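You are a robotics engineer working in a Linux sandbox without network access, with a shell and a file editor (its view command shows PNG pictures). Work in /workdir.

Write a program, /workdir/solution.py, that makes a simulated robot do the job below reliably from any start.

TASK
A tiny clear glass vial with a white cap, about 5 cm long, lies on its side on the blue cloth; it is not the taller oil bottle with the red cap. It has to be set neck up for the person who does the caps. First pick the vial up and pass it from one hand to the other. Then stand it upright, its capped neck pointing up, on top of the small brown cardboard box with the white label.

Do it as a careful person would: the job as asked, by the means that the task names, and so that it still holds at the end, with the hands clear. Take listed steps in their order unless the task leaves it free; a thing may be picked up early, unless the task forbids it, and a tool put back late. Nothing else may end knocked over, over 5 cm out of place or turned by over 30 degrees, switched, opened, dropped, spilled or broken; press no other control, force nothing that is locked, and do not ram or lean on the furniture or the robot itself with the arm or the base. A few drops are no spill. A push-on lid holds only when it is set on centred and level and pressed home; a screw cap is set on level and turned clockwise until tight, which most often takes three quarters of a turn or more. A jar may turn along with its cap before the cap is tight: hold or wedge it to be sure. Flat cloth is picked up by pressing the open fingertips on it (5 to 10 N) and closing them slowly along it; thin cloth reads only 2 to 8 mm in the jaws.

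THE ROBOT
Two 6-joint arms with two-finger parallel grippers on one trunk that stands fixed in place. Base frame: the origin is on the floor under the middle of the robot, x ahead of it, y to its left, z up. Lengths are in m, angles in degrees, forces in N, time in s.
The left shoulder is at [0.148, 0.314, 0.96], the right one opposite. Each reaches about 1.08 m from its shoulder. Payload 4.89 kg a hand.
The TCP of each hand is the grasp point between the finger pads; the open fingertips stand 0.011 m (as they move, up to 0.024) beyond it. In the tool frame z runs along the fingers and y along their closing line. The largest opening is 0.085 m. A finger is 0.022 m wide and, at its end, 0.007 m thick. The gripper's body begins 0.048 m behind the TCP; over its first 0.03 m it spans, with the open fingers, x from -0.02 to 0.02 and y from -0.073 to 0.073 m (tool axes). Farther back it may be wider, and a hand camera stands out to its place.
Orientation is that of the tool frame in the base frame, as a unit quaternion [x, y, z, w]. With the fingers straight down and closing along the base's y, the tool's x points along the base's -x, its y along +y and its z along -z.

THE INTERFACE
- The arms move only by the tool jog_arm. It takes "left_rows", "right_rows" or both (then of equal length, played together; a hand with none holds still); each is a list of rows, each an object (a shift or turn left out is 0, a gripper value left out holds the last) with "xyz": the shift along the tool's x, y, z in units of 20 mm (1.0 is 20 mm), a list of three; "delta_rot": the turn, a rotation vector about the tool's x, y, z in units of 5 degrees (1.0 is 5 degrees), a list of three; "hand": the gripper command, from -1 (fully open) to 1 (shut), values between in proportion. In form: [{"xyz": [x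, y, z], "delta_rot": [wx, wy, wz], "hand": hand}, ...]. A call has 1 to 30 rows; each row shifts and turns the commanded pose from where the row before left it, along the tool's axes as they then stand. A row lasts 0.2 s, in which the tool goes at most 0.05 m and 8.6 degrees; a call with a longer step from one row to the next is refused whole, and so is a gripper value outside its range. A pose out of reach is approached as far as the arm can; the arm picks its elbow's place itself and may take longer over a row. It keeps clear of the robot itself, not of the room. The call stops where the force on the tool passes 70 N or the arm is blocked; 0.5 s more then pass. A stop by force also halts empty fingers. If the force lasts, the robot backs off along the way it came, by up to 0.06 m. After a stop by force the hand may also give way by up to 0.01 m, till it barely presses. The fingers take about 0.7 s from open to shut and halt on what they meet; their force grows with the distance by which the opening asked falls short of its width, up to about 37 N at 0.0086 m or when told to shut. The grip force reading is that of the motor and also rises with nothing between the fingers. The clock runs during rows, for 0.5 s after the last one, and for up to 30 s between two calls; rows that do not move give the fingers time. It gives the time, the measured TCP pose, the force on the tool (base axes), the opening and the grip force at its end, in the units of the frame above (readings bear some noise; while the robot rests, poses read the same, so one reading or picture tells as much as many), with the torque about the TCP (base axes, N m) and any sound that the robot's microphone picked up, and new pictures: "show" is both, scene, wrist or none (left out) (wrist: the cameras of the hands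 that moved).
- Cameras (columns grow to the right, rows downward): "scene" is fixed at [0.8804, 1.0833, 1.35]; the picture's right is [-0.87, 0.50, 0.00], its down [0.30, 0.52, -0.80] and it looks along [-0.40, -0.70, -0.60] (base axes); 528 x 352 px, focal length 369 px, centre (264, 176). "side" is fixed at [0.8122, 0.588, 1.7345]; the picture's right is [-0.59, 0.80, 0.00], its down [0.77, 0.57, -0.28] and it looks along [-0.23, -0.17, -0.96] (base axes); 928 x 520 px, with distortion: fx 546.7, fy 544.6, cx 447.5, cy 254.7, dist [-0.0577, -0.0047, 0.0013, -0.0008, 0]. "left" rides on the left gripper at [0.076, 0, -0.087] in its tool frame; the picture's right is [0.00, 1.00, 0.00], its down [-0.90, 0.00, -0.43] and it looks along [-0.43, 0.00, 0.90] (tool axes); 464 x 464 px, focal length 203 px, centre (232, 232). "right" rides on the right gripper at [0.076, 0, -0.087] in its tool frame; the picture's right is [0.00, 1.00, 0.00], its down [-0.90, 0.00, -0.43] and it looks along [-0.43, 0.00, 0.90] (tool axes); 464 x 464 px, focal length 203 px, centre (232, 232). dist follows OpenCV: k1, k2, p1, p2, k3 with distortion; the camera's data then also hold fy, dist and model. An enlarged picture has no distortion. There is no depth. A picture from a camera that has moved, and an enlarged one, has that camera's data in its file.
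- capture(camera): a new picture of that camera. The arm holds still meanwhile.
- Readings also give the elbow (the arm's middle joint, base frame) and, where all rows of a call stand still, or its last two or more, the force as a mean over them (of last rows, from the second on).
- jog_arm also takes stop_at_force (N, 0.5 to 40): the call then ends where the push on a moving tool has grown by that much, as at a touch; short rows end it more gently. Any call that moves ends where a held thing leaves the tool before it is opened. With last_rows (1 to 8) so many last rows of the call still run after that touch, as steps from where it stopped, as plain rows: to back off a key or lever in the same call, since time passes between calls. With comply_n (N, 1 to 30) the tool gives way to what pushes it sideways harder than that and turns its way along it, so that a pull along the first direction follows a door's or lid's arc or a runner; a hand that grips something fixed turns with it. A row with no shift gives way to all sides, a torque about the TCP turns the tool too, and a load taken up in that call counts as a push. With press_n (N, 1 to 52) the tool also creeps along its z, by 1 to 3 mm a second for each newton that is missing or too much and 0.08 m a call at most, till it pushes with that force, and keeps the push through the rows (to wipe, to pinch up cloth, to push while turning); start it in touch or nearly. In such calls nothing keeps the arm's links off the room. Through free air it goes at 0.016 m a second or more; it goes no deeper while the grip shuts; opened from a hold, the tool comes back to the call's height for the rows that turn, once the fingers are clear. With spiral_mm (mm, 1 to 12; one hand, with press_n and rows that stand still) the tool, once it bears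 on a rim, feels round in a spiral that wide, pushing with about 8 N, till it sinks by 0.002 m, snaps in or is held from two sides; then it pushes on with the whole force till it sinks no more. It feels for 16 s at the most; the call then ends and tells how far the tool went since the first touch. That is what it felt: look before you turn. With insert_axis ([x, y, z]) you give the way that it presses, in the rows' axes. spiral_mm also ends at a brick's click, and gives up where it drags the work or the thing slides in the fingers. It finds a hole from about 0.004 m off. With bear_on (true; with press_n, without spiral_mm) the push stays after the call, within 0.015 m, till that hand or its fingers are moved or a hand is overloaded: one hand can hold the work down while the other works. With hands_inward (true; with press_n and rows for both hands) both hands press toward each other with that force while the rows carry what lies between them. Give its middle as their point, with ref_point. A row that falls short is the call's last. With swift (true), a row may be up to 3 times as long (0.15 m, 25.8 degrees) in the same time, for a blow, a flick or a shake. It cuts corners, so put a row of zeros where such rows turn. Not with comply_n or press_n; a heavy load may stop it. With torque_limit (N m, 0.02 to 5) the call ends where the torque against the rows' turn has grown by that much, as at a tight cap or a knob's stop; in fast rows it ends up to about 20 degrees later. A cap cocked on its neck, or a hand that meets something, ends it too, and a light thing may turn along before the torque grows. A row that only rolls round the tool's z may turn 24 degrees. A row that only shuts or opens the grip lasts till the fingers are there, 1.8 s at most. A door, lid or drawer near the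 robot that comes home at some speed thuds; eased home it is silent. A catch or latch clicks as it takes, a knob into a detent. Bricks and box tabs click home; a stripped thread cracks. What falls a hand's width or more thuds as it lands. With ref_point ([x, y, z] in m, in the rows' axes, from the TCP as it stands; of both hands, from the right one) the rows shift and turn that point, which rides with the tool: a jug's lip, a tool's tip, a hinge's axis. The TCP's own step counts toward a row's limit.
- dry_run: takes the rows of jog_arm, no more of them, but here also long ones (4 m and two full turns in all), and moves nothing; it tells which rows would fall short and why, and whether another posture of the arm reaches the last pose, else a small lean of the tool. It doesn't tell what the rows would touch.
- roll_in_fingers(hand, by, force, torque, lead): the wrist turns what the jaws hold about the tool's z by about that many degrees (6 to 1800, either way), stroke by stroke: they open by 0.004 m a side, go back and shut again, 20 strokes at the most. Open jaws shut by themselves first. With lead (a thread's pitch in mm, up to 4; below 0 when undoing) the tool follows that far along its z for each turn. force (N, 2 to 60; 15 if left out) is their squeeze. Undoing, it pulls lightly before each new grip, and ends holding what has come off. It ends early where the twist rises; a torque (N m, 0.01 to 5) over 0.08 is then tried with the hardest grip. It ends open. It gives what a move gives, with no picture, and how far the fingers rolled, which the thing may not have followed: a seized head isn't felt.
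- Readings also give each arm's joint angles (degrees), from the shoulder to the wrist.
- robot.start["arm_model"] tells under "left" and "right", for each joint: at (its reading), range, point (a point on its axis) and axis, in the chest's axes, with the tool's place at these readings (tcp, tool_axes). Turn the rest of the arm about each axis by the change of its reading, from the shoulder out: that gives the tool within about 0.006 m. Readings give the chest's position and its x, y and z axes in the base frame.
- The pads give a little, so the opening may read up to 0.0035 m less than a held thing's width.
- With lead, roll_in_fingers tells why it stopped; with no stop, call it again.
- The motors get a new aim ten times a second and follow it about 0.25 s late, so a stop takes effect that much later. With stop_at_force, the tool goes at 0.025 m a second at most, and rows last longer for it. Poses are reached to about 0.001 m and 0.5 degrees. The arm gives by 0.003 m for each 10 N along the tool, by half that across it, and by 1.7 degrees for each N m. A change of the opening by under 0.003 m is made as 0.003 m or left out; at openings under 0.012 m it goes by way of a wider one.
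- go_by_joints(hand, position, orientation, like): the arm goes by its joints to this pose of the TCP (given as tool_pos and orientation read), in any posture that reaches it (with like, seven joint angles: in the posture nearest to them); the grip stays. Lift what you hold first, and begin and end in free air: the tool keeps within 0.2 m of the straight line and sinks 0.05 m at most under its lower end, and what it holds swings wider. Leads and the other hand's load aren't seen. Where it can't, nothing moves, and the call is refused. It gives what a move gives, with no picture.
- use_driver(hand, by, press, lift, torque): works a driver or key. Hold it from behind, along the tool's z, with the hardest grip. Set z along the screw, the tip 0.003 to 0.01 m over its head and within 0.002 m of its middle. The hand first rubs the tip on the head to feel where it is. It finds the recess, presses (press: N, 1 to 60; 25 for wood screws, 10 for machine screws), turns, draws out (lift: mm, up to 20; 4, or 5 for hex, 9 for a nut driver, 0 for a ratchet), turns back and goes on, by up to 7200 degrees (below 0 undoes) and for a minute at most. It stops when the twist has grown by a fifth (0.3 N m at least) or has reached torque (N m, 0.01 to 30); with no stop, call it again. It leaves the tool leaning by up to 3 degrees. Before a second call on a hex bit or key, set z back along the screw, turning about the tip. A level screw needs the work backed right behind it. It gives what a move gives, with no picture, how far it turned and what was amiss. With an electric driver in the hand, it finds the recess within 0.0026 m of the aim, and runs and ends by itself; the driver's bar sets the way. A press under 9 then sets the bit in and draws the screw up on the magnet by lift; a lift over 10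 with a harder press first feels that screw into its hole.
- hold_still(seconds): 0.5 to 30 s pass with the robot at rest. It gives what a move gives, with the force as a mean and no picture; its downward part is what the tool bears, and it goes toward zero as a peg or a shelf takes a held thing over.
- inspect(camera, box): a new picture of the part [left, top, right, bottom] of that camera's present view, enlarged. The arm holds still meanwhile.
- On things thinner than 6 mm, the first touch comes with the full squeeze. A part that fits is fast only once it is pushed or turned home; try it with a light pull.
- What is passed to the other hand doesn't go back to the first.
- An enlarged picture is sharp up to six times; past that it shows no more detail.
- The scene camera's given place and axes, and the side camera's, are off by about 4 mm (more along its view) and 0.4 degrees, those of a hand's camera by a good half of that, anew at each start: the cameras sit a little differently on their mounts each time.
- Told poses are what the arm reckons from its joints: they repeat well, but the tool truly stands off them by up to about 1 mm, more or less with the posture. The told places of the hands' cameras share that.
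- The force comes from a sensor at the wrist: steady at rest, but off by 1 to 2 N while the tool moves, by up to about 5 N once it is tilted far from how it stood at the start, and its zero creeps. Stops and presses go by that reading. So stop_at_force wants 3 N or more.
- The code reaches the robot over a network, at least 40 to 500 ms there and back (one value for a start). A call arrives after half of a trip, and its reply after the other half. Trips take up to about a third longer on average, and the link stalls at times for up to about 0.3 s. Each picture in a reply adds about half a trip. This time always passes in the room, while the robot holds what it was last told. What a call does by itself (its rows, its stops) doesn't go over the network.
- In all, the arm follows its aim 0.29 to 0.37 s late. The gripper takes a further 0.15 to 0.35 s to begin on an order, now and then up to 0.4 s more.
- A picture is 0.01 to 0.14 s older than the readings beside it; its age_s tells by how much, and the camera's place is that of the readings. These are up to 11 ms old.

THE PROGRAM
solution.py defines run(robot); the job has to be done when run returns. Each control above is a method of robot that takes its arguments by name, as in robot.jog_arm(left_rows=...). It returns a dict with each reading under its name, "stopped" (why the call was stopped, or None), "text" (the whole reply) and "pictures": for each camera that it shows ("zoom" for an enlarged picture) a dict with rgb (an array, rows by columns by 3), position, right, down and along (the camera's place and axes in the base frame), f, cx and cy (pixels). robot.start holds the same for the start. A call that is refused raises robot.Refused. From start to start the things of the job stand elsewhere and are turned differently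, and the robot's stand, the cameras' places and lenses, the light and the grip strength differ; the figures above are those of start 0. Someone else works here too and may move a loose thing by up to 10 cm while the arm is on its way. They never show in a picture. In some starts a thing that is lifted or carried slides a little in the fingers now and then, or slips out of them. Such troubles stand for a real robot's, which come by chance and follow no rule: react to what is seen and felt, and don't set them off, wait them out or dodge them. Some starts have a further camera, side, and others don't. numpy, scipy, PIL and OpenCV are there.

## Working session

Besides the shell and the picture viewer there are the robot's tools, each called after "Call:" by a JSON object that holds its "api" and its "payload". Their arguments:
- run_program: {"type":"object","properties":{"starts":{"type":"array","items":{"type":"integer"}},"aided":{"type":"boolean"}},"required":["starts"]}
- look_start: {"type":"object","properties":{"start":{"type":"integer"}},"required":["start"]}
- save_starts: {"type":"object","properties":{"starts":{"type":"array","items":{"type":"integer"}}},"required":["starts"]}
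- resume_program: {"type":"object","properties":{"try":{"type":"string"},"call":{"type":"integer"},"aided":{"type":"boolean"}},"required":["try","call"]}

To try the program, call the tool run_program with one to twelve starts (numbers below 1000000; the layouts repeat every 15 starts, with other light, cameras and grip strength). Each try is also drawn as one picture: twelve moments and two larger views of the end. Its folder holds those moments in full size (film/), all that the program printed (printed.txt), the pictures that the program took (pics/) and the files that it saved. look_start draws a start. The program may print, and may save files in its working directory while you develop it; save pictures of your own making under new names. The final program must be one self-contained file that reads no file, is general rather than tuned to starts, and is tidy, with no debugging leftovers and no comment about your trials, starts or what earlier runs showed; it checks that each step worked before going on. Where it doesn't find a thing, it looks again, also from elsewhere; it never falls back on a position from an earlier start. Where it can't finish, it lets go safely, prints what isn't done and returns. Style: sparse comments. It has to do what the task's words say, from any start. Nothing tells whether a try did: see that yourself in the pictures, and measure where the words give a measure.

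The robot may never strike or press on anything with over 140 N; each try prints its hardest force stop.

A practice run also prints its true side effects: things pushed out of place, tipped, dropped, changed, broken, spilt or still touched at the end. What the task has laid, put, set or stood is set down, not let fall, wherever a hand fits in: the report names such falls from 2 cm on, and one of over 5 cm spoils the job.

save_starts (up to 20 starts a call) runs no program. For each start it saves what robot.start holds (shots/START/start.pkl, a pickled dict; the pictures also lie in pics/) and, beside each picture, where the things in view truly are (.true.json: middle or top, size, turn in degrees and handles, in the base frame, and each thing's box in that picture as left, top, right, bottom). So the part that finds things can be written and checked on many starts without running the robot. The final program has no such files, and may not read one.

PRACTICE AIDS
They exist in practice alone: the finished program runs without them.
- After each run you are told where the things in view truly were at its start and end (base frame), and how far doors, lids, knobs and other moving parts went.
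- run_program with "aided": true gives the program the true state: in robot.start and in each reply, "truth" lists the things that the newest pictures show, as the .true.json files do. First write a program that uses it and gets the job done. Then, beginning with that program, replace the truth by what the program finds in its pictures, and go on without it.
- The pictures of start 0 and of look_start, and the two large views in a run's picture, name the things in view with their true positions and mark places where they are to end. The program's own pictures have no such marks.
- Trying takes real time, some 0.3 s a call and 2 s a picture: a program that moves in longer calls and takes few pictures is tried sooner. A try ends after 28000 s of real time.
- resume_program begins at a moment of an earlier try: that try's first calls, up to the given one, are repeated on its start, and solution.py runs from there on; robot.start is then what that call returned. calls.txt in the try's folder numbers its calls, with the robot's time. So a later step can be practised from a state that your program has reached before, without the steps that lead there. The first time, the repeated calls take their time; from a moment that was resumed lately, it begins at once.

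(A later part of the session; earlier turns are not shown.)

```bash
    """How far a hand camera sits off its told place (tool axes), from the edges of its open fingers."""
    points, tangents = [], []
    for sign in (-1, 1):
        for (x, y), z in product(((PAD, 0.002), (PAD, 0.0072), (-PAD, 0.0005)), np.linspace(-0.02, 0.002, 4)):
            points.append([x, sign * (opening / 2 + y), z])
            tangents.append(axes[:, 2])
        for y, z in product(np.linspace(0.0035, 0.0057, 4), (0.008, -0.025)):
            points.append([PAD, sign * (opening / 2 + y), z])
            tangents.append(axes[:, 1])

    def misfit(errors, slack):
        return -view.support(at + (points - errors[:, None]) @ axes.T, np.array(tangents), slack).mean(1)

    trials = 0.001 * np.mgrid[-10:11, -10:11, -14:15].reshape(3, -1).T
    error, cost = minimise(lambda s, done: misfit(s, 0.0005), trials[np.argmin(misfit(trials, 0.001))], [0.001] * 3)
    return error if cost < -0.6 else None


def see_held_vial(views, at, axes, expected):
    """The vial's pose (tool axes) between the pads of the hand that has this pose."""
    def pose(s):
        axis = Rotation.from_rotvec(s[:, 3:4] * Y).apply(expected.axis) + s[:, 4:] * Y
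        return expected.at + s[:, :3], unit(axis)

    def score(s, slack):
        middle, axis = pose(s)
        total = 0
        for view in views:
            points, tangents, _ = vial_outline(view.eye, at + middle @ axes.T, axis @ axes.T)
            local, eye = (points - at) @ axes, (view.eye - at) @ axes
            seen = np.ones(points.shape[:2], bool)
            for face in (RADIUS, RADIUS + 0.007):
                if abs(eye[1]) > 0.04:
                    share = (np.sign(eye[1]) * face - local[..., 1:2]) / (eye[1] - local[..., 1:2])
                    crossing = local + share * (eye - local)
                    seen &= (np.abs(crossing[..., 0]) > PAD + 0.001) | (crossing[..., 2] > TIP + 0.001)
            total += np.where(seen, view.support(points, tangents, slack), 0.6).mean(1)
        return total / len(views)

    spread = np.array([0.004, 0.0006, 0.004, 0.15, 0.02])
    best, _ = minimise(lambda s, done: 0.004 * np.sum((s / spread) ** 2, 1) - score(s, 0.003 - 0.0023 * done),
                       np.zeros(5), spread, rounds=14, count=1200)
    middle, axis = pose(best[None])
    return Found(middle[0], axis[0], score(best[None], 0.0007)[0])


# ---------------------------------------------------------------- room to move

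class Bench:
    """How high things may stand on the bench: space through which cloth was seen is free."""
    CELL, LOW, HIGH = 0.01, np.array([0.25, -0.55]), np.array([1.15, 1.15])

    def __init__(self):
        self.cells = level_grid(self.LOW, self.HIGH, self.CELL, BENCH)
        self.levels = np.arange(0.005, TALLEST, self.CELL)
        self.heights = np.full(self.cells.shape[:2], TALLEST)
        self.edge = None

    def carve(self, view, doubt):
        cloth = ndimage.binary_erosion(view.cloth, iterations=doubt)
        free = view.shows(cloth, self.cells[:, :, None] + self.levels[:, None] * Z)
        self.heights = np.minimum(self.heights, np.where(free, self.levels - 0.005, TALLEST).min(-1))

    def find_edge(self, views):
        grid = level_grid(self.LOW, self.HIGH, 0.004, BENCH)
        fronts = []
        for view in views:
            cloth = ndimage.binary_opening(view.shows(view.cloth, grid), iterations=3)
            if cloth.any():
                fronts.append(np.percentile(grid[cloth.argmax(0)[cloth.any(0)], 0, 0], 15))
        if not fronts:
            raise Setback("the blue cloth is not to be seen")
        self.edge = np.mean(fronts)

    def settle(self, box):
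        heights = np.where(self.cells[..., 0] < self.edge + 0.02, 0.0, self.heights)
        if box:
            heights[over_box(box, self.cells, 0.03)] = 0.0
            heights[over_box(box, self.cells, 0.004)] = BOX_HEIGHT
        solid = np.arange(-0.005, 0.35, self.CELL) < heights[..., None]
        self.room = (ndimage.distance_transform_edt(~solid) - 0.5) * self.CELL
        bare = (heights == 0) & (self.cells[..., 0] > self.edge)
        self.bare = ndimage.distance_transform_edt(bare) * self.CELL

    def clearance(self, points):
        cell = (points - np.r_[self.LOW, BENCH - 0.005]) / self.CELL
        below = np.minimum(cell[..., 2], 0) * self.CELL
        return below + ndimage.map_coordinates(self.room, np.moveaxis(cell, -1, 0), order=1, mode="nearest")

    def bare_cloth_around(self, point):
        cell = (point[:2] - self.LOW) / self.CELL
        return ndimage.map_coordinates(self.bare, cell[:, None], order=1)[0]

    def pillar_clearance(self, points):
        beyond = (points[..., :2] - [self.edge - PILLAR_SHORT_OF_BENCH, PILLAR_Y]) * [1, -1]
        beyond[..., 0] += 0.18 * np.minimum(beyond[..., 1], 0)
        return np.linalg.norm(np.maximum(beyond, 0), axis=-1) + np.minimum(beyond.max(-1), 0)


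class Arm:
    """Closed-form kinematics of an arm with its elbow up, and spheres that cover it."""
    HAND = np.array([[0, s * y, z, r] for y, z, r in ((0.018, 0.012, 0.014), (0.026, -0.015, 0.02),
                                                      (0.042, -0.045, 0.024), (0.042, -0.07, 0.024))
                     for s in (-1, 1)]
                    + [[0.08, 0, -0.1, 0.036], [0, 0, -0.09, 0.045], [0, 0, -0.14, 0.047],
                       [0, 0, -0.19, 0.047], [0, 0, -0.245, 0.06]])
    RADII = np.r_[HAND[:, 3], 0.065, 0.065, 0.045, 0.045, 0.045, 0.065]
    FINGERS = 4

    def __init__(self, model, chest):
        points = np.array(model["point"] + [model["tcp"]]) + chest
        normal, pointing = np.array(model["axis"][1]), np.array(model["axis"][6])
        self.base = points[0]
        self.elbow_offset, self.wrist_offset = (points[[3, 5]] - self.base) @ normal
        self.upper = np.linalg.norm(np.cross(points[3] - points[1], normal))
        self.fore = np.linalg.norm(points[4] - points[3])
        self.wrist = abs((points[6] - points[5]) @ model["axis"][5])
        self.hand = abs((points[7] - points[5]) @ pointing)

    def solve(self, at, axes):
        """Sphere centres, the wrist's axis, and how far each pose lies beyond easy reach."""
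        pointing = axes[..., 2]
        centre = at - self.hand * pointing - self.base
        aside = np.clip(self.wrist_offset / np.linalg.norm(centre[..., :2], axis=-1), -1, 1)
        out = heading(bearing(centre) - np.arcsin(aside))
        normal = np.cross(Z, out)
        wrist_axis = unit(np.cross(pointing, normal))
        second = centre - self.wrist * wrist_axis
        reach, rise = dot(second, out), second[..., 2:]
        span = np.hypot(reach, rise)
        lift = np.arctan2(rise, reach) + np.arccos(
            np.clip((self.upper ** 2 + span ** 2 - self.fore ** 2) / (2 * self.upper * span), -1, 1))
        elbow = self.upper * (np.cos(lift) * out + np.sin(lift) * Z) + self.elbow_offset * normal
        first = second + (self.elbow_offset - self.wrist_offset) * normal
        links = np.stack([second] + [first + k / 4 * (elbow - first) for k in range(5)], -2) + self.base
        hand = at[..., None, :] + self.HAND[:, :3] @ np.swapaxes(axes, -1, -2)
        roll = np.arccos(np.clip(-dot(wrist_axis, axes[..., 0]), -1, 1))
        limits = [span - (self.upper + self.fore - 0.03), 0.1 - reach,
                  0.3 * (np.abs(dot(pointing, normal)) - 0.92), 0.1 * (roll - np.radians(163))]
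        return np.concatenate([hand, links], -2), wrist_axis, np.maximum(limits, 0).sum(0)[..., 0]

    def coordinates(self, at, axes):
        """A pose as place, lean and yaw, the yaw counted so that the wrist need not pass its stop."""
        lean = swing(-Z, axes[:, 2])
        middle = bearing(lean.T @ self.solve(at, axes)[1])
        yaw = middle + (bearing(-lean.T @ axes[:, 0]) - middle + np.pi) % (2 * np.pi) - np.pi
        return np.r_[at, Rotation.from_matrix(lean).as_rotvec()[:2], yaw]


def poses_of(coordinates):
    flat = coordinates.reshape(-1, 6)
    axes = (Rotation.from_rotvec(flat[:, 3:] * (X + Y)) * Rotation.from_rotvec(flat[:, 3:] * Z)).as_matrix()
    return coordinates[..., :3], (axes @ DOWN).reshape(coordinates.shape[:-1] + (3, 3))


# ---------------------------------------------------------------- the robot

class Body:
    """Moves, grips and pictures; notices when the vial leaves the hand that holds it."""
    MARGIN = 0.025

    def __init__(self, robot):
        self.robot = robot
        self.state = robot.start
        self.arms = {hand: Arm(robot.start["arm_model"][hand], robot.start["chest position"]) for hand in OTHER}
        self.mounts = dict.fromkeys(OTHER)
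        self.bench = Bench()
        self.holder = None
        self.held = None

    def pose(self, hand):
        return (np.array(self.state[hand + "_tool_pos"], float),
                Rotation.from_quat(self.state[hand + "_orientation"]).as_matrix())

    def view(self, camera, picture):
        if self.mounts.get(camera) is None:
            return View(picture)
        return View(picture, self.pose(camera)[1] @ self.mounts[camera])

    def look(self, camera):
        return self.view(camera, self.robot.capture(camera=camera)["pictures"][camera])

    def zoom(self, camera, point, width, wide=None):
        wide = wide or self.look(camera)
        half = np.clip(width * wide.scale(point) / wide.size[1], 1 / 6, 1) * wide.size / 2
        middle = np.clip(wide.project(point), half, wide.size - half)
        box = [int(round(v)) for v in np.r_[middle - half, middle + half]]
        return self.view(camera, self.robot.inspect(camera=camera, box=box)["pictures"]["zoom"])

    def calibrate(self, hand):
        if self.mounts[hand] is None:
            at, axes = self.pose(hand)
            view = self.zoom(hand, at + axes @ [PAD, 0, -0.01], 0.15)
            self.mounts[hand] = mount_error(view, at, axes, self.state[hand + "_grip_width"])

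    def grips_vial(self, hand):
        return abs(self.state[hand + "_grip_width"] - 2 * RADIUS) < 0.004

    def check_hold(self):
        if self.holder and not self.grips_vial(self.holder):
            self.holder = None
            raise Setback("the vial slipped out of the fingers")

    def grip(self, hand, opening):
        if abs(self.state[hand + "_grip_width"] - opening) > 0.002:
            self.state = self.robot.jog_arm(**{hand + "_rows": [{"hand": 1 - 2 * opening / WIDE}]})
            self.check_hold()

    def follow(self, hand, waypoints, speed, force=None):
        """Go along waypoints (Arm.coordinates); returns why the arm stopped early, if it did."""
        legs = np.diff(waypoints, axis=0)
        turns = np.linalg.norm(legs[:, 3:5], axis=1) + np.abs(legs[:, 5])
        ticks = np.r_[0, np.cumsum(np.maximum(np.linalg.norm(legs[:, :3], axis=1) / (0.2 * speed), turns / 0.11))]
        share = np.linspace(0, 1, int(np.ceil(ticks[-1])) + 2)
        if force is None:
            share = share - 0.25 * np.sin(2 * np.pi * share) / (2 * np.pi)
        at, axes = poses_of(np.column_stack([np.interp(share * ticks[-1], ticks, c) for c in waypoints.T]))
        rows = [{"xyz": ((at[k + 1] - at[k]) @ axes[k] / 0.02).tolist(),
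                 "delta_rot": (Rotation.from_matrix(axes[k].T @ axes[k + 1]).as_rotvec(degrees=True) / 5).tolist()}
                for k in range(len(at) - 1)]
        guard = {} if force is None else {"stop_at_force": force}
        for k in range(0, len(rows), 30):
            self.state = self.robot.jog_arm(**{hand + "_rows": rows[k:k + 30]}, **guard)
            stopped = self.state["stopped"]
            if stopped and self.holder:
                self.state = self.robot.hold_still(seconds=0.5)
            self.check_hold()
            if stopped:
                return stopped
        return None

    def line(self, hand, at, axes=None):
        start = self.pose(hand)
        ends = start, (at, start[1] if axes is None else axes)
        return np.array([self.arms[hand].coordinates(*end) for end in ends])

    def feel(self, hand, at, speed=0.01, force=4.0):
        """Go slowly toward a place; true if something was touched on the way."""
        return self.follow(hand, self.line(hand, at), speed, force) is not None

    def move(self, hand, at, axes=None, speed=0.08, via=None):
        stopped = self.follow(hand, self.line(hand, at, axes) if via is None else via, speed)
        if stopped or np.linalg.norm(self.pose(hand)[0] - at) > 0.015:
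            raise Setback(f"the {hand} arm did not get where it should ({stopped or 'out of reach'})")

    def rise(self, hand, by):
        self.move(hand, self.pose(hand)[0] + by * Z, speed=0.05)

    def crowding(self, hand, at, axes, fingers=True, other=True):
        """By how much (m) poses of a hand eat into the margins round the room and the other arm."""
        centres, _, excess = self.arms[hand].solve(at, axes)
        gaps = np.minimum(self.bench.clearance(centres), self.bench.pillar_clearance(centres))
        if other:
            others = self.arms[OTHER[hand]].solve(*self.pose(OTHER[hand]))[0]
            gaps = np.minimum(gaps, (cdist(centres.reshape(-1, 3), others) - Arm.RADII).min(1).reshape(gaps.shape))
        gaps = (gaps - Arm.RADII)[..., 0 if fingers else Arm.FINGERS:].min(-1)
        if fingers and self.holder == hand:
            for end in (FOOT + RADIUS, TOP - RADIUS):
                tip = at + axes @ (self.held.at + end * self.held.axis)
                gaps = np.minimum(gaps, self.bench.clearance(tip) - RADIUS)
        return np.maximum(self.MARGIN - gaps, 0) + 2 * excess

    def choose(self, hand, options, **checks):
        """The best of (place, axes, dislike) options, room to move counting most."""
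        at, axes, dislike = (np.array(part) for part in zip(*options))
        crowding = self.crowding(hand, at, axes, **checks)
        k = np.argmin(dislike + 100 * crowding)
        return at[k], axes[k], crowding[k]

    def travel(self, hand, at, axes):
        """Go to a pose by a way that keeps clear of things, and low if the hand holds the vial."""
        start, end = self.line(hand, at, axes)
        share = np.linspace(0, 1, 25)[:, None]
        bends = np.sin(np.pi * share * [1, 2, 3])

        def way(s):
            detour = bends @ s.reshape(-1, 3, 5)
            return start + share * (end - start) + np.pad(detour, ((0, 0), (0, 0), (0, 1)))

        def cost(s, done):
            path = way(s)
            crowding = self.crowding(hand, *poses_of(path))
            steps = np.linalg.norm(np.diff(path, axis=1) * [1, 1, 1, 0.15, 0.15, 0], axis=-1)
            height = (path[..., 2] - BENCH).mean(1) if self.holder == hand else 0
            return np.sqrt(24 * np.sum(steps ** 2, 1)) + 3 * height + 60 * crowding.mean(1) + 20 * crowding.max(1)

        best = np.zeros(15)
        if self.crowding(hand, *poses_of(way(best))).max() > 0.002:
            spread = np.outer([1, 0.5, 0.3], [0.07, 0.07, 0.05, 0.1, 0.1]).ravel()
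            best, _ = minimise(cost, best, spread, rounds=20, count=150)
        crowding = self.crowding(hand, *poses_of(way(best)))[0]
        if crowding.max() > max(0.8 * self.MARGIN, crowding[0] + 0.004, crowding[-1] + 0.004):
            raise Setback(f"there is no clear way for the {hand} arm")
        self.move(hand, at, speed=0.12 if self.holder == hand else 0.17, via=way(best)[0])


# ---------------------------------------------------------------- the job

class Job(Body):
    SURE = 0.75

    def __init__(self, robot):
        super().__init__(robot)
        self.fixed_cameras = [name for name in ("side", "scene") if name in robot.start["pictures"]]
        self.surveyed = False
        self.box = None
        self.vial = None
        self.giver = None
        self.passed = False
        self.released = False

    def region(self, point=None, radius=None):
        low, high = np.array([self.bench.edge - 0.03, Bench.LOW[1]]), Bench.HIGH
        return (low, high) if point is None else (np.maximum(point[:2] - radius, low), point[:2] + radius)

    def survey(self):
        """Look over the bench with both hands to learn where there is room."""
        for camera in self.fixed_cameras:
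            self.bench.carve(View(self.robot.start["pictures"][camera]), 4)
        views = []
        for hand, y in (("right", -0.05), ("left", 0.38)):
            self.calibrate(hand)
            self.bench.carve(self.look(hand), 1)
            self.move(hand, np.array([0.59, y, BENCH + 0.27]), DOWN, speed=0.15)
            self.calibrate(hand)
            views.append(self.look(hand))
            self.bench.carve(views[-1], 1)
        self.bench.find_edge(views)
        self.bench.settle(None)
        self.surveyed = True

    def look_down_on(self, hand, point):
        """Bring a hand's camera over a point, as nearly as there is room."""
        options = []
        for x, y, height in product(np.arange(-0.1, 0.16, 0.05), np.arange(-0.2, 0.21, 0.05), (0.2, 0.24)):
            at = np.array([point[0] + x + 0.04, point[1] + y, BENCH + height])
            options.append((at, DOWN, 3 * np.hypot(x, y) + height))
        at, axes, crowding = self.choose(hand, options, other=False)
        if crowding > 0.01:
            return False
        self.make_room(hand, at, axes)
        self.travel(hand, at, axes)
        return True

    def make_room(self, hand, at, axes):
        """Take the other hand to its own side if it is near a pose that this one needs."""
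        idle = OTHER[hand]
        needed = self.arms[hand].solve(at, axes)[0]
        if idle == self.holder or cdist(needed, self.arms[idle].solve(*self.pose(idle))[0]).min() > 0.2:
            return
        self.travel(idle, 0.55 * X + 0.45 * OUTWARD[idle] + (BENCH + 0.27) * Z, DOWN)

    def lookouts(self, hand, near):
        """Cameras to search with: a hand's over the likeliest place, the fixed ones, the hand's elsewhere."""
        spots = level_grid((self.bench.edge + 0.1, -0.25), (0.9, 0.9), 0.22, BENCH).reshape(-1, 3)
        if self.look_down_on(hand, near):
            yield hand
        yield from self.fixed_cameras + [OTHER[hand]]
        for spot in sorted(spots, key=lambda spot: apart(spot, near)):
            if spot @ OUTWARD[hand] > -0.35 and self.look_down_on(hand, spot):
                yield hand

    def spot_box(self, camera):
        box = see_box(self.look(camera), *self.region())
        if box:
            self.box = box
            self.bench.settle(box)
        return box

    def find_box(self, hand):
        if self.spot_box(hand) or self.spot_box(OTHER[hand]):
            return
        near = self.box.at if self.box else self.pose(hand)[0]
        if not any(self.spot_box(camera) for camera in self.lookouts(hand, near)):
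            raise Setback("the box is not to be seen")

    def spot_vial_at(self, camera, point, wide=None):
        fits = see_vials(self.zoom(camera, point, 0.13, wide), *self.region(point, 0.055), self.box, 3)
        return fits[0] if fits and fits[0].score > self.SURE else None

    def find_vial(self, hand, near):
        for camera in self.lookouts(hand, near):
            wide = self.look(camera)
            if camera == hand:
                self.bench.carve(wide, 1)
                self.bench.settle(self.box)
            for guess in see_vials(wide, *self.region(), self.box, 6)[:4]:
                vial = self.spot_vial_at(camera, guess.at, wide)
                if vial:
                    return vial
        raise Setback("the vial is not to be seen")

    def grasps(self, vial):
        """Ways to take the vial: by its foot to pass it on, or leaning over its cap to stand it up."""
        if vial.axis[2] > 0.5 and self.passed:
            return [(vial.at + (TIP + 0.002) * Z, turn(Z, yaw) @ DOWN, abs(yaw) / 200) for yaw in range(-90, 91, 30)]
        if vial.axis[2] > 0.5:
            ways = [unit(heading(np.radians(yaw)) - 0.7 * Z) for yaw in range(-120, 121, 20)]
            return [(vial.at - 0.008 * Z - 0.012 * way, frame(way, Z), -way[0]) for way in ways]
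        options = []
        best_lean, along = (-45, 0.004) if self.passed else (0, -0.014)
        leans = (-55, -45, -35, -25) if self.passed else (-10, 0, 10, 20, 30)
        for lean, side in product(leans, (1, -1)):
            sin, cos = np.sin(np.radians(lean)), np.cos(np.radians(lean))
            pointing = sin * vial.axis - cos * Z
            back = (TIP * cos + (PAD - 0.002) * abs(sin) - RADIUS) / cos
            options.append((vial.at + along * vial.axis - back * pointing, frame(pointing, side * vial.axis),
                            abs(lean - best_lean) / 50 + (0.6 if (side > 0) == self.passed else 0)))
        return options

    def pick_up(self, hand):
        self.grip(hand, AJAR)
        for _ in range(4):
            options = self.grasps(self.vial)
            at, axes, dislike = (np.array(part) for part in zip(*options))
            dislike += 100 * self.crowding(hand, at + 0.06 * Z, axes, fingers=False, other=False)
            at, axes, _ = self.choose(hand, zip(at, axes, dislike), fingers=False, other=False)
            if self.arms[hand].solve(at, axes)[2] > 0.015:
                raise Setback(f"the vial is out of the {hand} hand's reach")
            self.make_room(hand, at, axes)
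            self.travel(hand, at + 0.06 * Z, axes)
            before, seen = self.vial, self.spot_vial_at(hand, self.vial.at)
            if not seen:
                raise Setback("the vial is no longer where it was")
            self.vial = seen
            if np.linalg.norm(seen.at - before.at) < 0.005 and degrees_between(seen.axis, before.axis) < 3:
                break
        else:
            raise Setback("the vial does not lie still")
        at = at + seen.at - before.at
        self.move(hand, at + 0.05 * Z, axes)
        touched = self.feel(hand, at + 0.006 * Z, speed=0.025)
        if not touched:
            touched = self.feel(hand, at - (0.004 * Z if seen.axis[2] < 0.5 else 0))
        if touched:
            if self.pose(hand)[0][2] > at[2] + 0.005:
                raise Setback("the hand met something beside the vial")
            self.rise(hand, 0.002)
        self.grip(hand, 0)
        if not self.grips_vial(hand):
            raise Setback("the fingers missed the vial")
        at, axes = self.pose(hand)
        self.held = Found((seen.at - at) @ axes * (X + Z), unit(seen.axis @ axes * (X + Z)), seen.score)
        self.holder, self.released = hand, False
        self.rise(hand, 0.04)

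    def measure_hold(self):
        """See how the vial now sits in the fingers; true if that is as it was thought to be."""
        at, axes = self.pose(self.holder)
        views = [self.zoom(camera, at + axes @ self.held.at, 0.11) for camera in OTHER]
        before, seen = self.held, see_held_vial(views, at, axes, self.held)
        if seen.score < 0.62:
            return False
        self.held = seen
        return np.linalg.norm(seen.at - before.at) < 0.003 and degrees_between(seen.axis, before.axis) < 4

    def offering(self, spot, toward):
        """The holder's pose that shows the cap, slanting up, toward the other hand; and the cap's way."""
        slant = np.pi / 4 - np.arcsin(self.held.axis[2]) / 2
        way = np.cos(slant) * toward + np.sin(slant) * Z
        axes = frame(way, -Z) @ frame(self.held.axis, Z).T
        return spot - axes @ self.held.at, axes, way

    def taking(self, at, axes, short):
        """The pose of the other hand, end-on over the cap and crosswise to a holder at this pose."""
        corners = np.array([[x, 0, z] for x in (-PAD, PAD) for z in (-0.01, TIP)])
        tips = max(0.002, ((corners - self.held.at) @ self.held.axis).max() + 0.004)
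        way = axes @ self.held.axis
        camera_side = -axes[:, 1] * np.sign(axes[0, 1])
        return at + axes @ self.held.at + (tips + TIP + short) * way, frame(-way, camera_side)

    def meeting_pose(self):
        """Where to offer the vial: low over bare cloth, near the box, with room for both arms."""
        giver, taker = self.holder, OTHER[self.holder]
        spots = level_grid((self.bench.edge + 0.08, -0.2), (self.bench.edge + 0.27, 0.45), 0.04, BENCH)
        options, takes = [], []
        for spot, height, yaw in product(spots.reshape(-1, 3), (0.055, 0.08, 0.11, 0.15), (-20, 0, 20)):
            at, axes, _ = self.offering(spot + height * Z, turn(Z, yaw) @ OUTWARD[taker])
            detour = apart(spot, self.pose(giver)[0]) + apart(spot, self.box.at)
            bare = min(self.bench.bare_cloth_around(spot), 0.1)
            options.append((at, axes, detour + 5 * height - 10 * bare + abs(yaw) / 200))
            takes.append(self.taking(at, axes, 0.02))
        squeeze = self.crowding(taker, *(np.array(part) for part in zip(*takes)), other=False)
        options = [(at, axes, dislike + 100 * s) for (at, axes, dislike), s in zip(options, squeeze)]
        return self.choose(giver, options, other=False)[:2]

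    def hand_over(self):
        giver, taker = self.holder, OTHER[self.holder]
        offer = self.meeting_pose()
        self.grip(taker, AJAR)
        self.travel(taker, *self.taking(*offer, 0.13))
        self.travel(giver, *offer)
        for short in (0.06, 0.045, 0.045, 0.045, 0.045):
            self.move(taker, *self.taking(*self.pose(giver), short))
            if self.measure_hold():
                break
        else:
            raise Setback("the vial cannot be made out in the fingers")
        self.move(taker, *self.taking(*self.pose(giver), 0.035))
        goal = self.taking(*self.pose(giver), 0)[0]
        self.feel(taker, goal, speed=0.025)
        if np.linalg.norm(self.pose(taker)[0] - goal) > 0.008:
            raise Setback("the other hand did not get round the cap")
        self.grip(taker, 0)
        if not self.grips_vial(taker):
            raise Setback("the other hand missed the vial")
        (old_at, old_axes), (at, axes) = self.pose(giver), self.pose(taker)
        self.held = Found((old_at + old_axes @ self.held.at - at) @ axes * (X + Z),
                          unit(old_axes @ self.held.axis @ axes * (X + Z)), self.held.score)
        self.holder = taker
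        self.grip(giver, AJAR)
        self.passed = True
        self.move(giver, old_at + 0.02 * axes[:, 2] - 0.06 * old_axes[:, 2], speed=0.05)

    def standing(self, gap, yaw=0):
        """The holder's pose with the vial upright, its foot a gap above the middle of the box."""
        axes = self.pose(self.holder)[1]
        axes = turn(Z, yaw) @ swing(axes @ self.held.axis, Z) @ axes
        return self.box.at + (gap - FOOT) * Z - axes @ self.held.at, axes

    def watch(self, hand, point, busy):
        """Put a free hand where its camera sees a point from the side of the other hand's pose."""
        needed = self.arms[OTHER[hand]].solve(*busy)[0]
        options = []
        for yaw, away, up in product(range(-75, 76, 15), (0.2, 0.25, 0.3), (0.02, 0.07, 0.12)):
            out = turn(Z, yaw) @ OUTWARD[hand]
            at, axes = point + away * out + up * Z, frame(unit(-out - Z), Z)
            squeeze = max(0.17 - cdist(needed, self.arms[hand].solve(at, axes)[0]).min(), 0)
            options.append((at, axes, 2 * away + 3 * up - abs(out @ busy[1][:, 1]) + abs(yaw) / 300 + 50 * squeeze))
        self.travel(hand, *self.choose(hand, options)[:2])

    def set_down(self):
        hand, watcher = self.holder, OTHER[self.holder]
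        poses = [self.standing(0.02, yaw) for yaw in range(0, 360, 15)]
        options = [(at, axes, axes[0, 0] / 2 - axes[0, 2] - abs(axes[1, 1])) for at, axes in poses]
        at, axes, _ = self.choose(hand, options, fingers=False, other=False)
        self.watch(watcher, self.box.at + 0.04 * Z, (at, axes))
        place = self.box.at
        self.find_box(watcher)
        self.travel(hand, at + self.box.at - place, axes)
        for _ in range(5):
            place = self.box.at
            self.find_box(watcher)
            if apart(place, self.box.at) > 0.01:
                return
            settled = self.measure_hold()
            self.move(hand, *self.standing(0.01 if settled else 0.02), speed=0.04)
            if settled:
                break
        else:
            raise Setback("the vial cannot be made out in the fingers")
        level = self.standing(0)[0]
        for _ in range(3):
            if not self.feel(hand, level - 0.008 * Z, speed=0.008):
                raise Setback("the vial did not meet the box")
            if self.pose(hand)[0][2] < level[2] + 0.006:
                break
        at, axes = self.pose(hand)
        self.vial = Found(at + axes @ self.held.at, Z, 0)
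        self.holder, self.released = None, True
        self.grip(hand, AJAR)
        self.rise(hand, 0.07)

    def stands_on_box(self, vial):
        return bool(vial and vial.axis[2] > 0.5 and vial.at[2] > self.box.at[2] + 0.01
                    and over_box(self.box, vial.at, -RADIUS))

    def attempt(self):
        """Carry the job on from where it stands; true once the vial is seen standing on the box."""
        if not self.surveyed:
            self.survey()
        if not self.box:
            self.find_box("right")
        if not self.giver:
            self.vial = self.find_vial("left", np.array([self.bench.edge + 0.25, 0.6, BENCH]))
            self.giver = "left" if self.vial.at[1] > self.box.at[1] else "right"
            self.pick_up(self.giver)
        if not self.holder:
            hand = OTHER[self.giver] if self.passed else self.giver
            self.grip(hand, WIDE)
            self.vial = self.find_vial(hand, self.pose(hand)[0])
            if self.released and self.stands_on_box(self.vial):
                return True
            self.pick_up(hand)
        if not self.passed:
            self.hand_over()
        hand = self.holder
        self.set_down()
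        if self.holder:
            return False
        done = any(self.stands_on_box(self.spot_vial_at(camera, self.vial.at)) for camera in (OTHER[hand], hand))
        self.rise(hand, 0.08)
        return done

    def regroup(self):
        """After a setback: empty hands open and draw back, and a held vial is lifted a little."""
        for hand in sorted(OTHER, key=lambda hand: hand == self.holder):
            at, axes = self.pose(hand)
            try:
                if hand != self.holder:
                    self.grip(hand, max(AJAR, self.state[hand + "_grip_width"]))
                    if np.linalg.norm(at - self.pose(OTHER[hand])[0]) < 0.1:
                        self.move(hand, at - 0.06 * axes[:, 2])
                height = self.pose(hand)[0][2] - BENCH
                if height < 0.13:
                    self.rise(hand, min(0.06, 0.14 - height))
            except Setback as setback:
                print(f"While drawing back: {setback}.")

    def let_go(self):
        """Lay a held vial down on bare cloth."""
        hand = self.holder
        at, axes = self.pose(hand)
        spots = level_grid(*self.region(at, 0.25), 0.03, BENCH + 0.1).reshape(-1, 3)
        options = [(spot, axes, apart(spot, at) - 10 * min(self.bench.bare_cloth_around(spot), 0.07))
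                   for spot in spots]
        at, axes, _ = self.choose(hand, options)
        self.travel(hand, at, axes)
        self.feel(hand, at - 0.1 * Z, speed=0.02)
        self.holder = None
        self.grip(hand, AJAR)
        self.rise(hand, 0.08)


def run(robot):
    job = Job(robot)
    for _ in range(10):
        try:
            if job.attempt():
                print("Done: the vial was passed from hand to hand and stands cap up on the box.")
                return
        except (Setback, robot.Refused) as setback:
            print(f"Setback: {setback}.")
            job.regroup()
    try:
        if job.holder:
            job.let_go()
    except (Setback, robot.Refused) as setback:
        print(f"While letting go: {setback}.")
    print("Not done: " + ("" if job.passed else "passing the vial to the other hand, and ")
          + "standing the vial on the box.")
E
cat > harness.py <<'E'


# ======== test harness (development only) ========
import builtins, pickle, time, traceback
def _log(*a):
    with open('log.txt', 'a') as f: builtins.print(*a, file=f)
def _r(v, n=4): return np.round(np.asarray(v, float), n).tolist()
_T = {}
_shots = []
def _truth(r):
    for t in r.get('truth') or []: _T[t['name']] = t
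def _tv():
    v = _T.get('small glass vial')
    if not v: return None
    c = np.array(v['centre']); cap = _T.get('white vial cap')
    a = np.array(cap['centre']) - c if cap else None
    return c, (unit(a) if a is not None and abs(np.linalg.norm(a) - 0.022) < 0.003 else np.zeros(3)), v['tilt']
class _Wrap:
    def __init__(s, robot):
        s.r = robot; s.start = robot.start; s.Refused = robot.Refused; _truth(robot.start)
        s.rng = np.random.default_rng(int(abs(robot.start['left_tool_pos'][0]) * 1e4) + SEED)
        s.drops = [DROPS[s.rng.integers(len(DROPS))]] if DROPS else []
        s.armed = False
    def jog_arm(s, **k):
        h = 'left' if 'left_rows' in k else 'right'; rows = k[h + '_rows']
        if s.armed and len(rows) > 1:
            s.armed = False; n = int(s.rng.integers(1, len(rows) + 1))
            s.r.jog_arm(**{h + '_rows': rows[:n]})
            r = s.r.jog_arm(**{h + '_rows': [{'hand': 0.5}]})
            r = s.r.hold_still(seconds=1); r = s.r.jog_arm(**{h + '_rows': [{'hand': 1}]}); _truth(r)
            _log('### DROP', h, r[h + '_tool_pos'], _tv()); return r
        r = s.r.jog_arm(**k); _truth(r)
        _log('    jog', h, len(rows), 't', r['time'], r[h + '_tool_pos'], 'w', r[h + '_grip_width'], 'F', r[h + '_wrist_force'], 'el', r[h + '_elbow'][:2], r['stopped'] and 'STOP ' + r['stopped'][:90], [l for l in r['text'].split('\n') if 'sound' in l or 'heard' in l] or '')
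        return r
    def hold_still(s, **k):
        r = s.r.hold_still(**k); _truth(r); return r
    def capture(s, **k):
        r = s.r.capture(**k); _truth(r); return r
    def inspect(s, **k):
        r = s.r.inspect(**k); _truth(r); return r
    def __getattr__(s, n): return getattr(s.r, n)
def _f(x): return x and '%s %s %.2f' % (_r(x.at), _r(x.axis, 2), x.score)
def _hook(name, after):
    f = globals()[name]
    def g(*a, **k):
        t = time.process_time(); out = f(*a, **k); after(out, time.process_time() - t, *a); return out
    globals()[name] = g
def _pic(v): return dict(v.picture, position=v.eye, rgb=cv2.imencode('.png', v.picture['rgb'])[1])
def _vials(out, t, view, low, high, box, *a):
    tv = _tv(); _shots.append(dict(kind='vial', pics=[_pic(view)], low=low, high=high, box=box and tuple(box), out=[tuple(o) for o in out], truth=tv))
    _log('  see_vials #%d %.1fs' % (len(_shots) - 1, t), 'zoom' if high[1] - low[1] < 0.5 else 'wide', _f(out[0]) if out else None, [round(float(o.score), 2) for o in out[1:]], 'ERR', tv and out and _r((out[0].at - tv[0]) * 1000, 1))
def _box(out, t, view, *a):
    b = _T.get('sealed box of earth screws'); _shots.append(dict(kind='box', pics=[_pic(view)], args=a, out=out and tuple(out), truth=b))
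    _log('  see_box #%d %.1fs' % (len(_shots) - 1, t), _f(out), 'ERR', b and out and _r((out.at - b['centre'] - 0.025 * Z) * 1000, 1))
def _held(out, t, views, at, axes, exp):
    tv = _tv(); _shots.append(dict(kind='held', pics=[_pic(v) for v in views], at=at, axes=axes, exp=tuple(exp), out=tuple(out), truth=tv))
    _log('  see_held #%d %.1fs' % (len(_shots) - 1, t), _f(out), 'ERR', tv and (_r((at + axes @ out.at - tv[0]) * 1000, 1), 'tilt %.1f true %s' % (degrees_between(axes @ out.axis, Z), tv[2])))
_hook('see_vials', _vials); _hook('see_box', _box); _hook('see_held_vial', _held)
_hook('mount_error', lambda out, t, *a: _log('  mount', out is not None and _r(out * 1000, 1)))
_stage = []
def _method(name):
    f = getattr(Job, name)
    def g(self, *a, **k):
        if name == 'travel':
            if self.holder == a[0] and _stage and _stage[-1] in self.robot.drops:
                self.robot.drops.remove(_stage[-1]); self.robot.armed = True
            return f(self, *a, **k)
        tv = _tv(); _log(name, a[0] if a and isinstance(a[0], str) else '', 'edge', self.bench.edge and round(self.bench.edge, 3), 'vial', tv and (_r(tv[0]), _r(tv[1], 2)))
        _stage.append(name)
        try: return f(self, *a, **k)
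        except Setback as e:
            if name == 'attempt': _log('SETBACK', e)
            raise
        finally:
            _stage.pop(); _T['job'] = self
    setattr(Job, name, g)
for _n in 'attempt survey find_vial pick_up hand_over set_down regroup let_go travel'.split(): _method(_n)
_run = run
def run(robot):
    try: _run(_Wrap(robot))
    except Exception:
        _log(traceback.format_exc()); raise
    finally:
        b = _T.get('sealed box of earth screws'); tv = _tv(); j = _T.get('job')
        _log('END', tv and (_r((tv[0] - b['centre']) * 1000, 0), tv[2]))
        pickle.dump(dict(shots=_shots, heights=j.bench.heights, edge=j.bench.edge, box=j.box and tuple(j.box)), open('shots.pkl', 'wb'))
E
cat > mk.sh <<'E'
#!/bin/bash
# usage: mk.sh "['hand_over','set_down']" seed
cd /workdir; cat dev/main.py dev/harness.py > solution.py; echo "DROPS = ${1:-[]}; SEED = ${2:-0}" >> solution.py; python3 -c "import solution"
E
chmod +x mk.sh; ./mk.sh; cat > t4.py <<'E'
from common import *
from main import *
import time
D=[]
for i in range(13):
    s=start(i);o=[]
    for h in OTHER:
        A=Arm(s['arm_model'][h],s['chest position'])
        p=np.array(s[h+'_tool_pos']);R=Rotation.from_quat(s[h+'_orientation']).as_matrix()
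        C,u,e=A.solve(p,R); m=mount_error(View(s['pictures'][h]),p,R,0.085); D.append(m)
        o+= [np.round((C[-1]-s[h+'_elbow'])*1000,1),round(float(e),3),np.round(m*1000,1)]
    print(i,*o)
print(np.mean(D,0)*1000)
for f in sorted(glob.glob('../runs/004*/shots.pkl')):
    o=[]
    for s in pickle.load(open(f,'rb')):
        if s['tag'] in('mid','high'):
            c=np.array([t for t in s['truth'] if t['name'].startswith('small glass')][0]['centre'])
            t=time.time();v=View(s['pic']); lo=np.array([c[0]-0.3,-0.55]); b=see_box(v,lo,Bench.HIGH)
            F=see_vials(v,lo,Bench.HIGH,b,6)
            o+=[s['tag'],b and round(b.score,2),['%.2f%s'%(x.score,'*' if apart(x.at,c)<0.015 else '') for x in F[:4]],round(time.time()-t,1)]
    print(*o)
E
python3 t4.py
```

```text
0 [-0.   0.2  0.2] 0.0 [-1.5  1.3 -0.2] [-0.4 -0.1  0.1] 0.0 [ 0.4  3.1 -3.2]
1 [-0.3 -0.1 -0.4] 0.0 [-1.7  1.   1.5] [ 0.  -0.1 -0.2] 0.0 [ 0.7  0.1 -2.6]
2 [-0.1  0.3  0.5] 0.0 [-2.7 -1.8  1.7] [ 0.4  0.3 -0. ] 0.0 [ 1.5 -0.6  1.4]
3 [-0.5  0.1  0.1] 0.0 [ 0.7  0.3 -3.3] [0.8 0.  0.4] 0.0 [-0.9  1.3  2.2]
4 [-0.2  1.   0.4] 0.0 [ 2.7  2.9 -1.5] [-0.4  0.4  0. ] 0.0 [-2.3  1.   3. ]
5 [0.1 0.3 0.4] 0.0 [-2.1 -0.3  0.2] [0.1 0.6 0.3] 0.0 [ 5.1  1.5 -1.5]
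6 [-0.4 -0.7  0.7] 0.0 [-0.3 -0.9  0.7] [-0.  -0.2 -0.6] 0.0 [-0.9  0.1  0.5]
7 [-0.4 -0.3  0.3] 0.0 [0.2 2.5 3.4] [-0.1 -0.4 -0.3] 0.0 [-2.4 -1.2  2.1]
8 [0.8 0.9 0.5] 0.0 [-0.2 -1.3  0.8] [ 0.4 -0.2 -0.1] 0.0 [ 3.1  1.7 -2.5]
9 [-0.2  0.6  0.7] 0.0 [-0.1 -0.4 -1.5] [-0.3  0.1 -0.2] 0.0 [ 0.4  0.9 -1.5]
10 [-0.1 -0.1 -0.7] 0.0 [-1.9 -0.4  2. ] [0.3 0.2 0.5] 0.0 [-0.3 -0.3  2.4]
11 [ 0.4  0.4 -0.4] 0.0 [ 0.8  0.9 -2.5] [-0.2 -0.2  0.5] 0.0 [ 1.3 -0.8 -0.5]
12 [ 0.5 -0.3  0.2] 0.0 [-1.6  0.4 11. ] [-0.  -0.2  0. ] 0.0 [-3.2  3.3 -0.9]
[-0.21575026  0.55612065  0.42548836]
mid 0.9 ['0.68', '0.66', '0.60', '0.59'] 1.1 high None ['0.70*', '0.67', '0.63', '0.61'] 0.8
mid 0.83 ['0.72', '0.65', '0.64', '0.61'] 1.1 high None ['0.67*', '0.60', '0.59', '0.58'] 0.7
mid 0.93 ['0.63', '0.62', '0.61', '0.61'] 1.1 high None ['0.68', '0.67', '0.66', '0.63*'] 0.7
mid 0.89 ['0.64', '0.63*', '0.61', '0.58'] 1.2 high None ['0.69', '0.64', '0.64', '0.63*'] 0.7
mid 0.91 ['0.67', '0.67', '0.60', '0.57'] 1.0 high None ['0.73*', '0.61', '0.60', '0.59'] 0.7
mid None ['0.71*', '0.65', '0.65', '0.60'] 1.2 high None ['0.84*', '0.67*', '0.63', '0.61'] 0.7
mid 0.85 ['0.62', '0.61', '0.60', '0.60*'] 1.1 high None ['0.67', '0.66*', '0.64', '0.61'] 0.7
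mid 0.88 ['0.73', '0.67', '0.66', '0.62'] 1.3 high None ['0.79*', '0.60', '0.60', '0.56'] 0.9
mid None ['0.67', '0.66', '0.65', '0.63'] 1.3 high None ['0.68*', '0.62', '0.57', '0.55'] 0.9
mid 0.87 ['0.68', '0.65*', '0.62', '0.60'] 1.2 high None ['0.72*', '0.62*', '0.60', '0.60'] 0.8
mid 0.87 ['0.62', '0.60', '0.59', '0.55'] 1.3 high None ['0.67*', '0.65', '0.62', '0.61'] 0.8
mid None ['0.68', '0.67*', '0.64', '0.60'] 0.9 high None ['0.72*', '0.60', '0.60', '0.59'] 0.6
```

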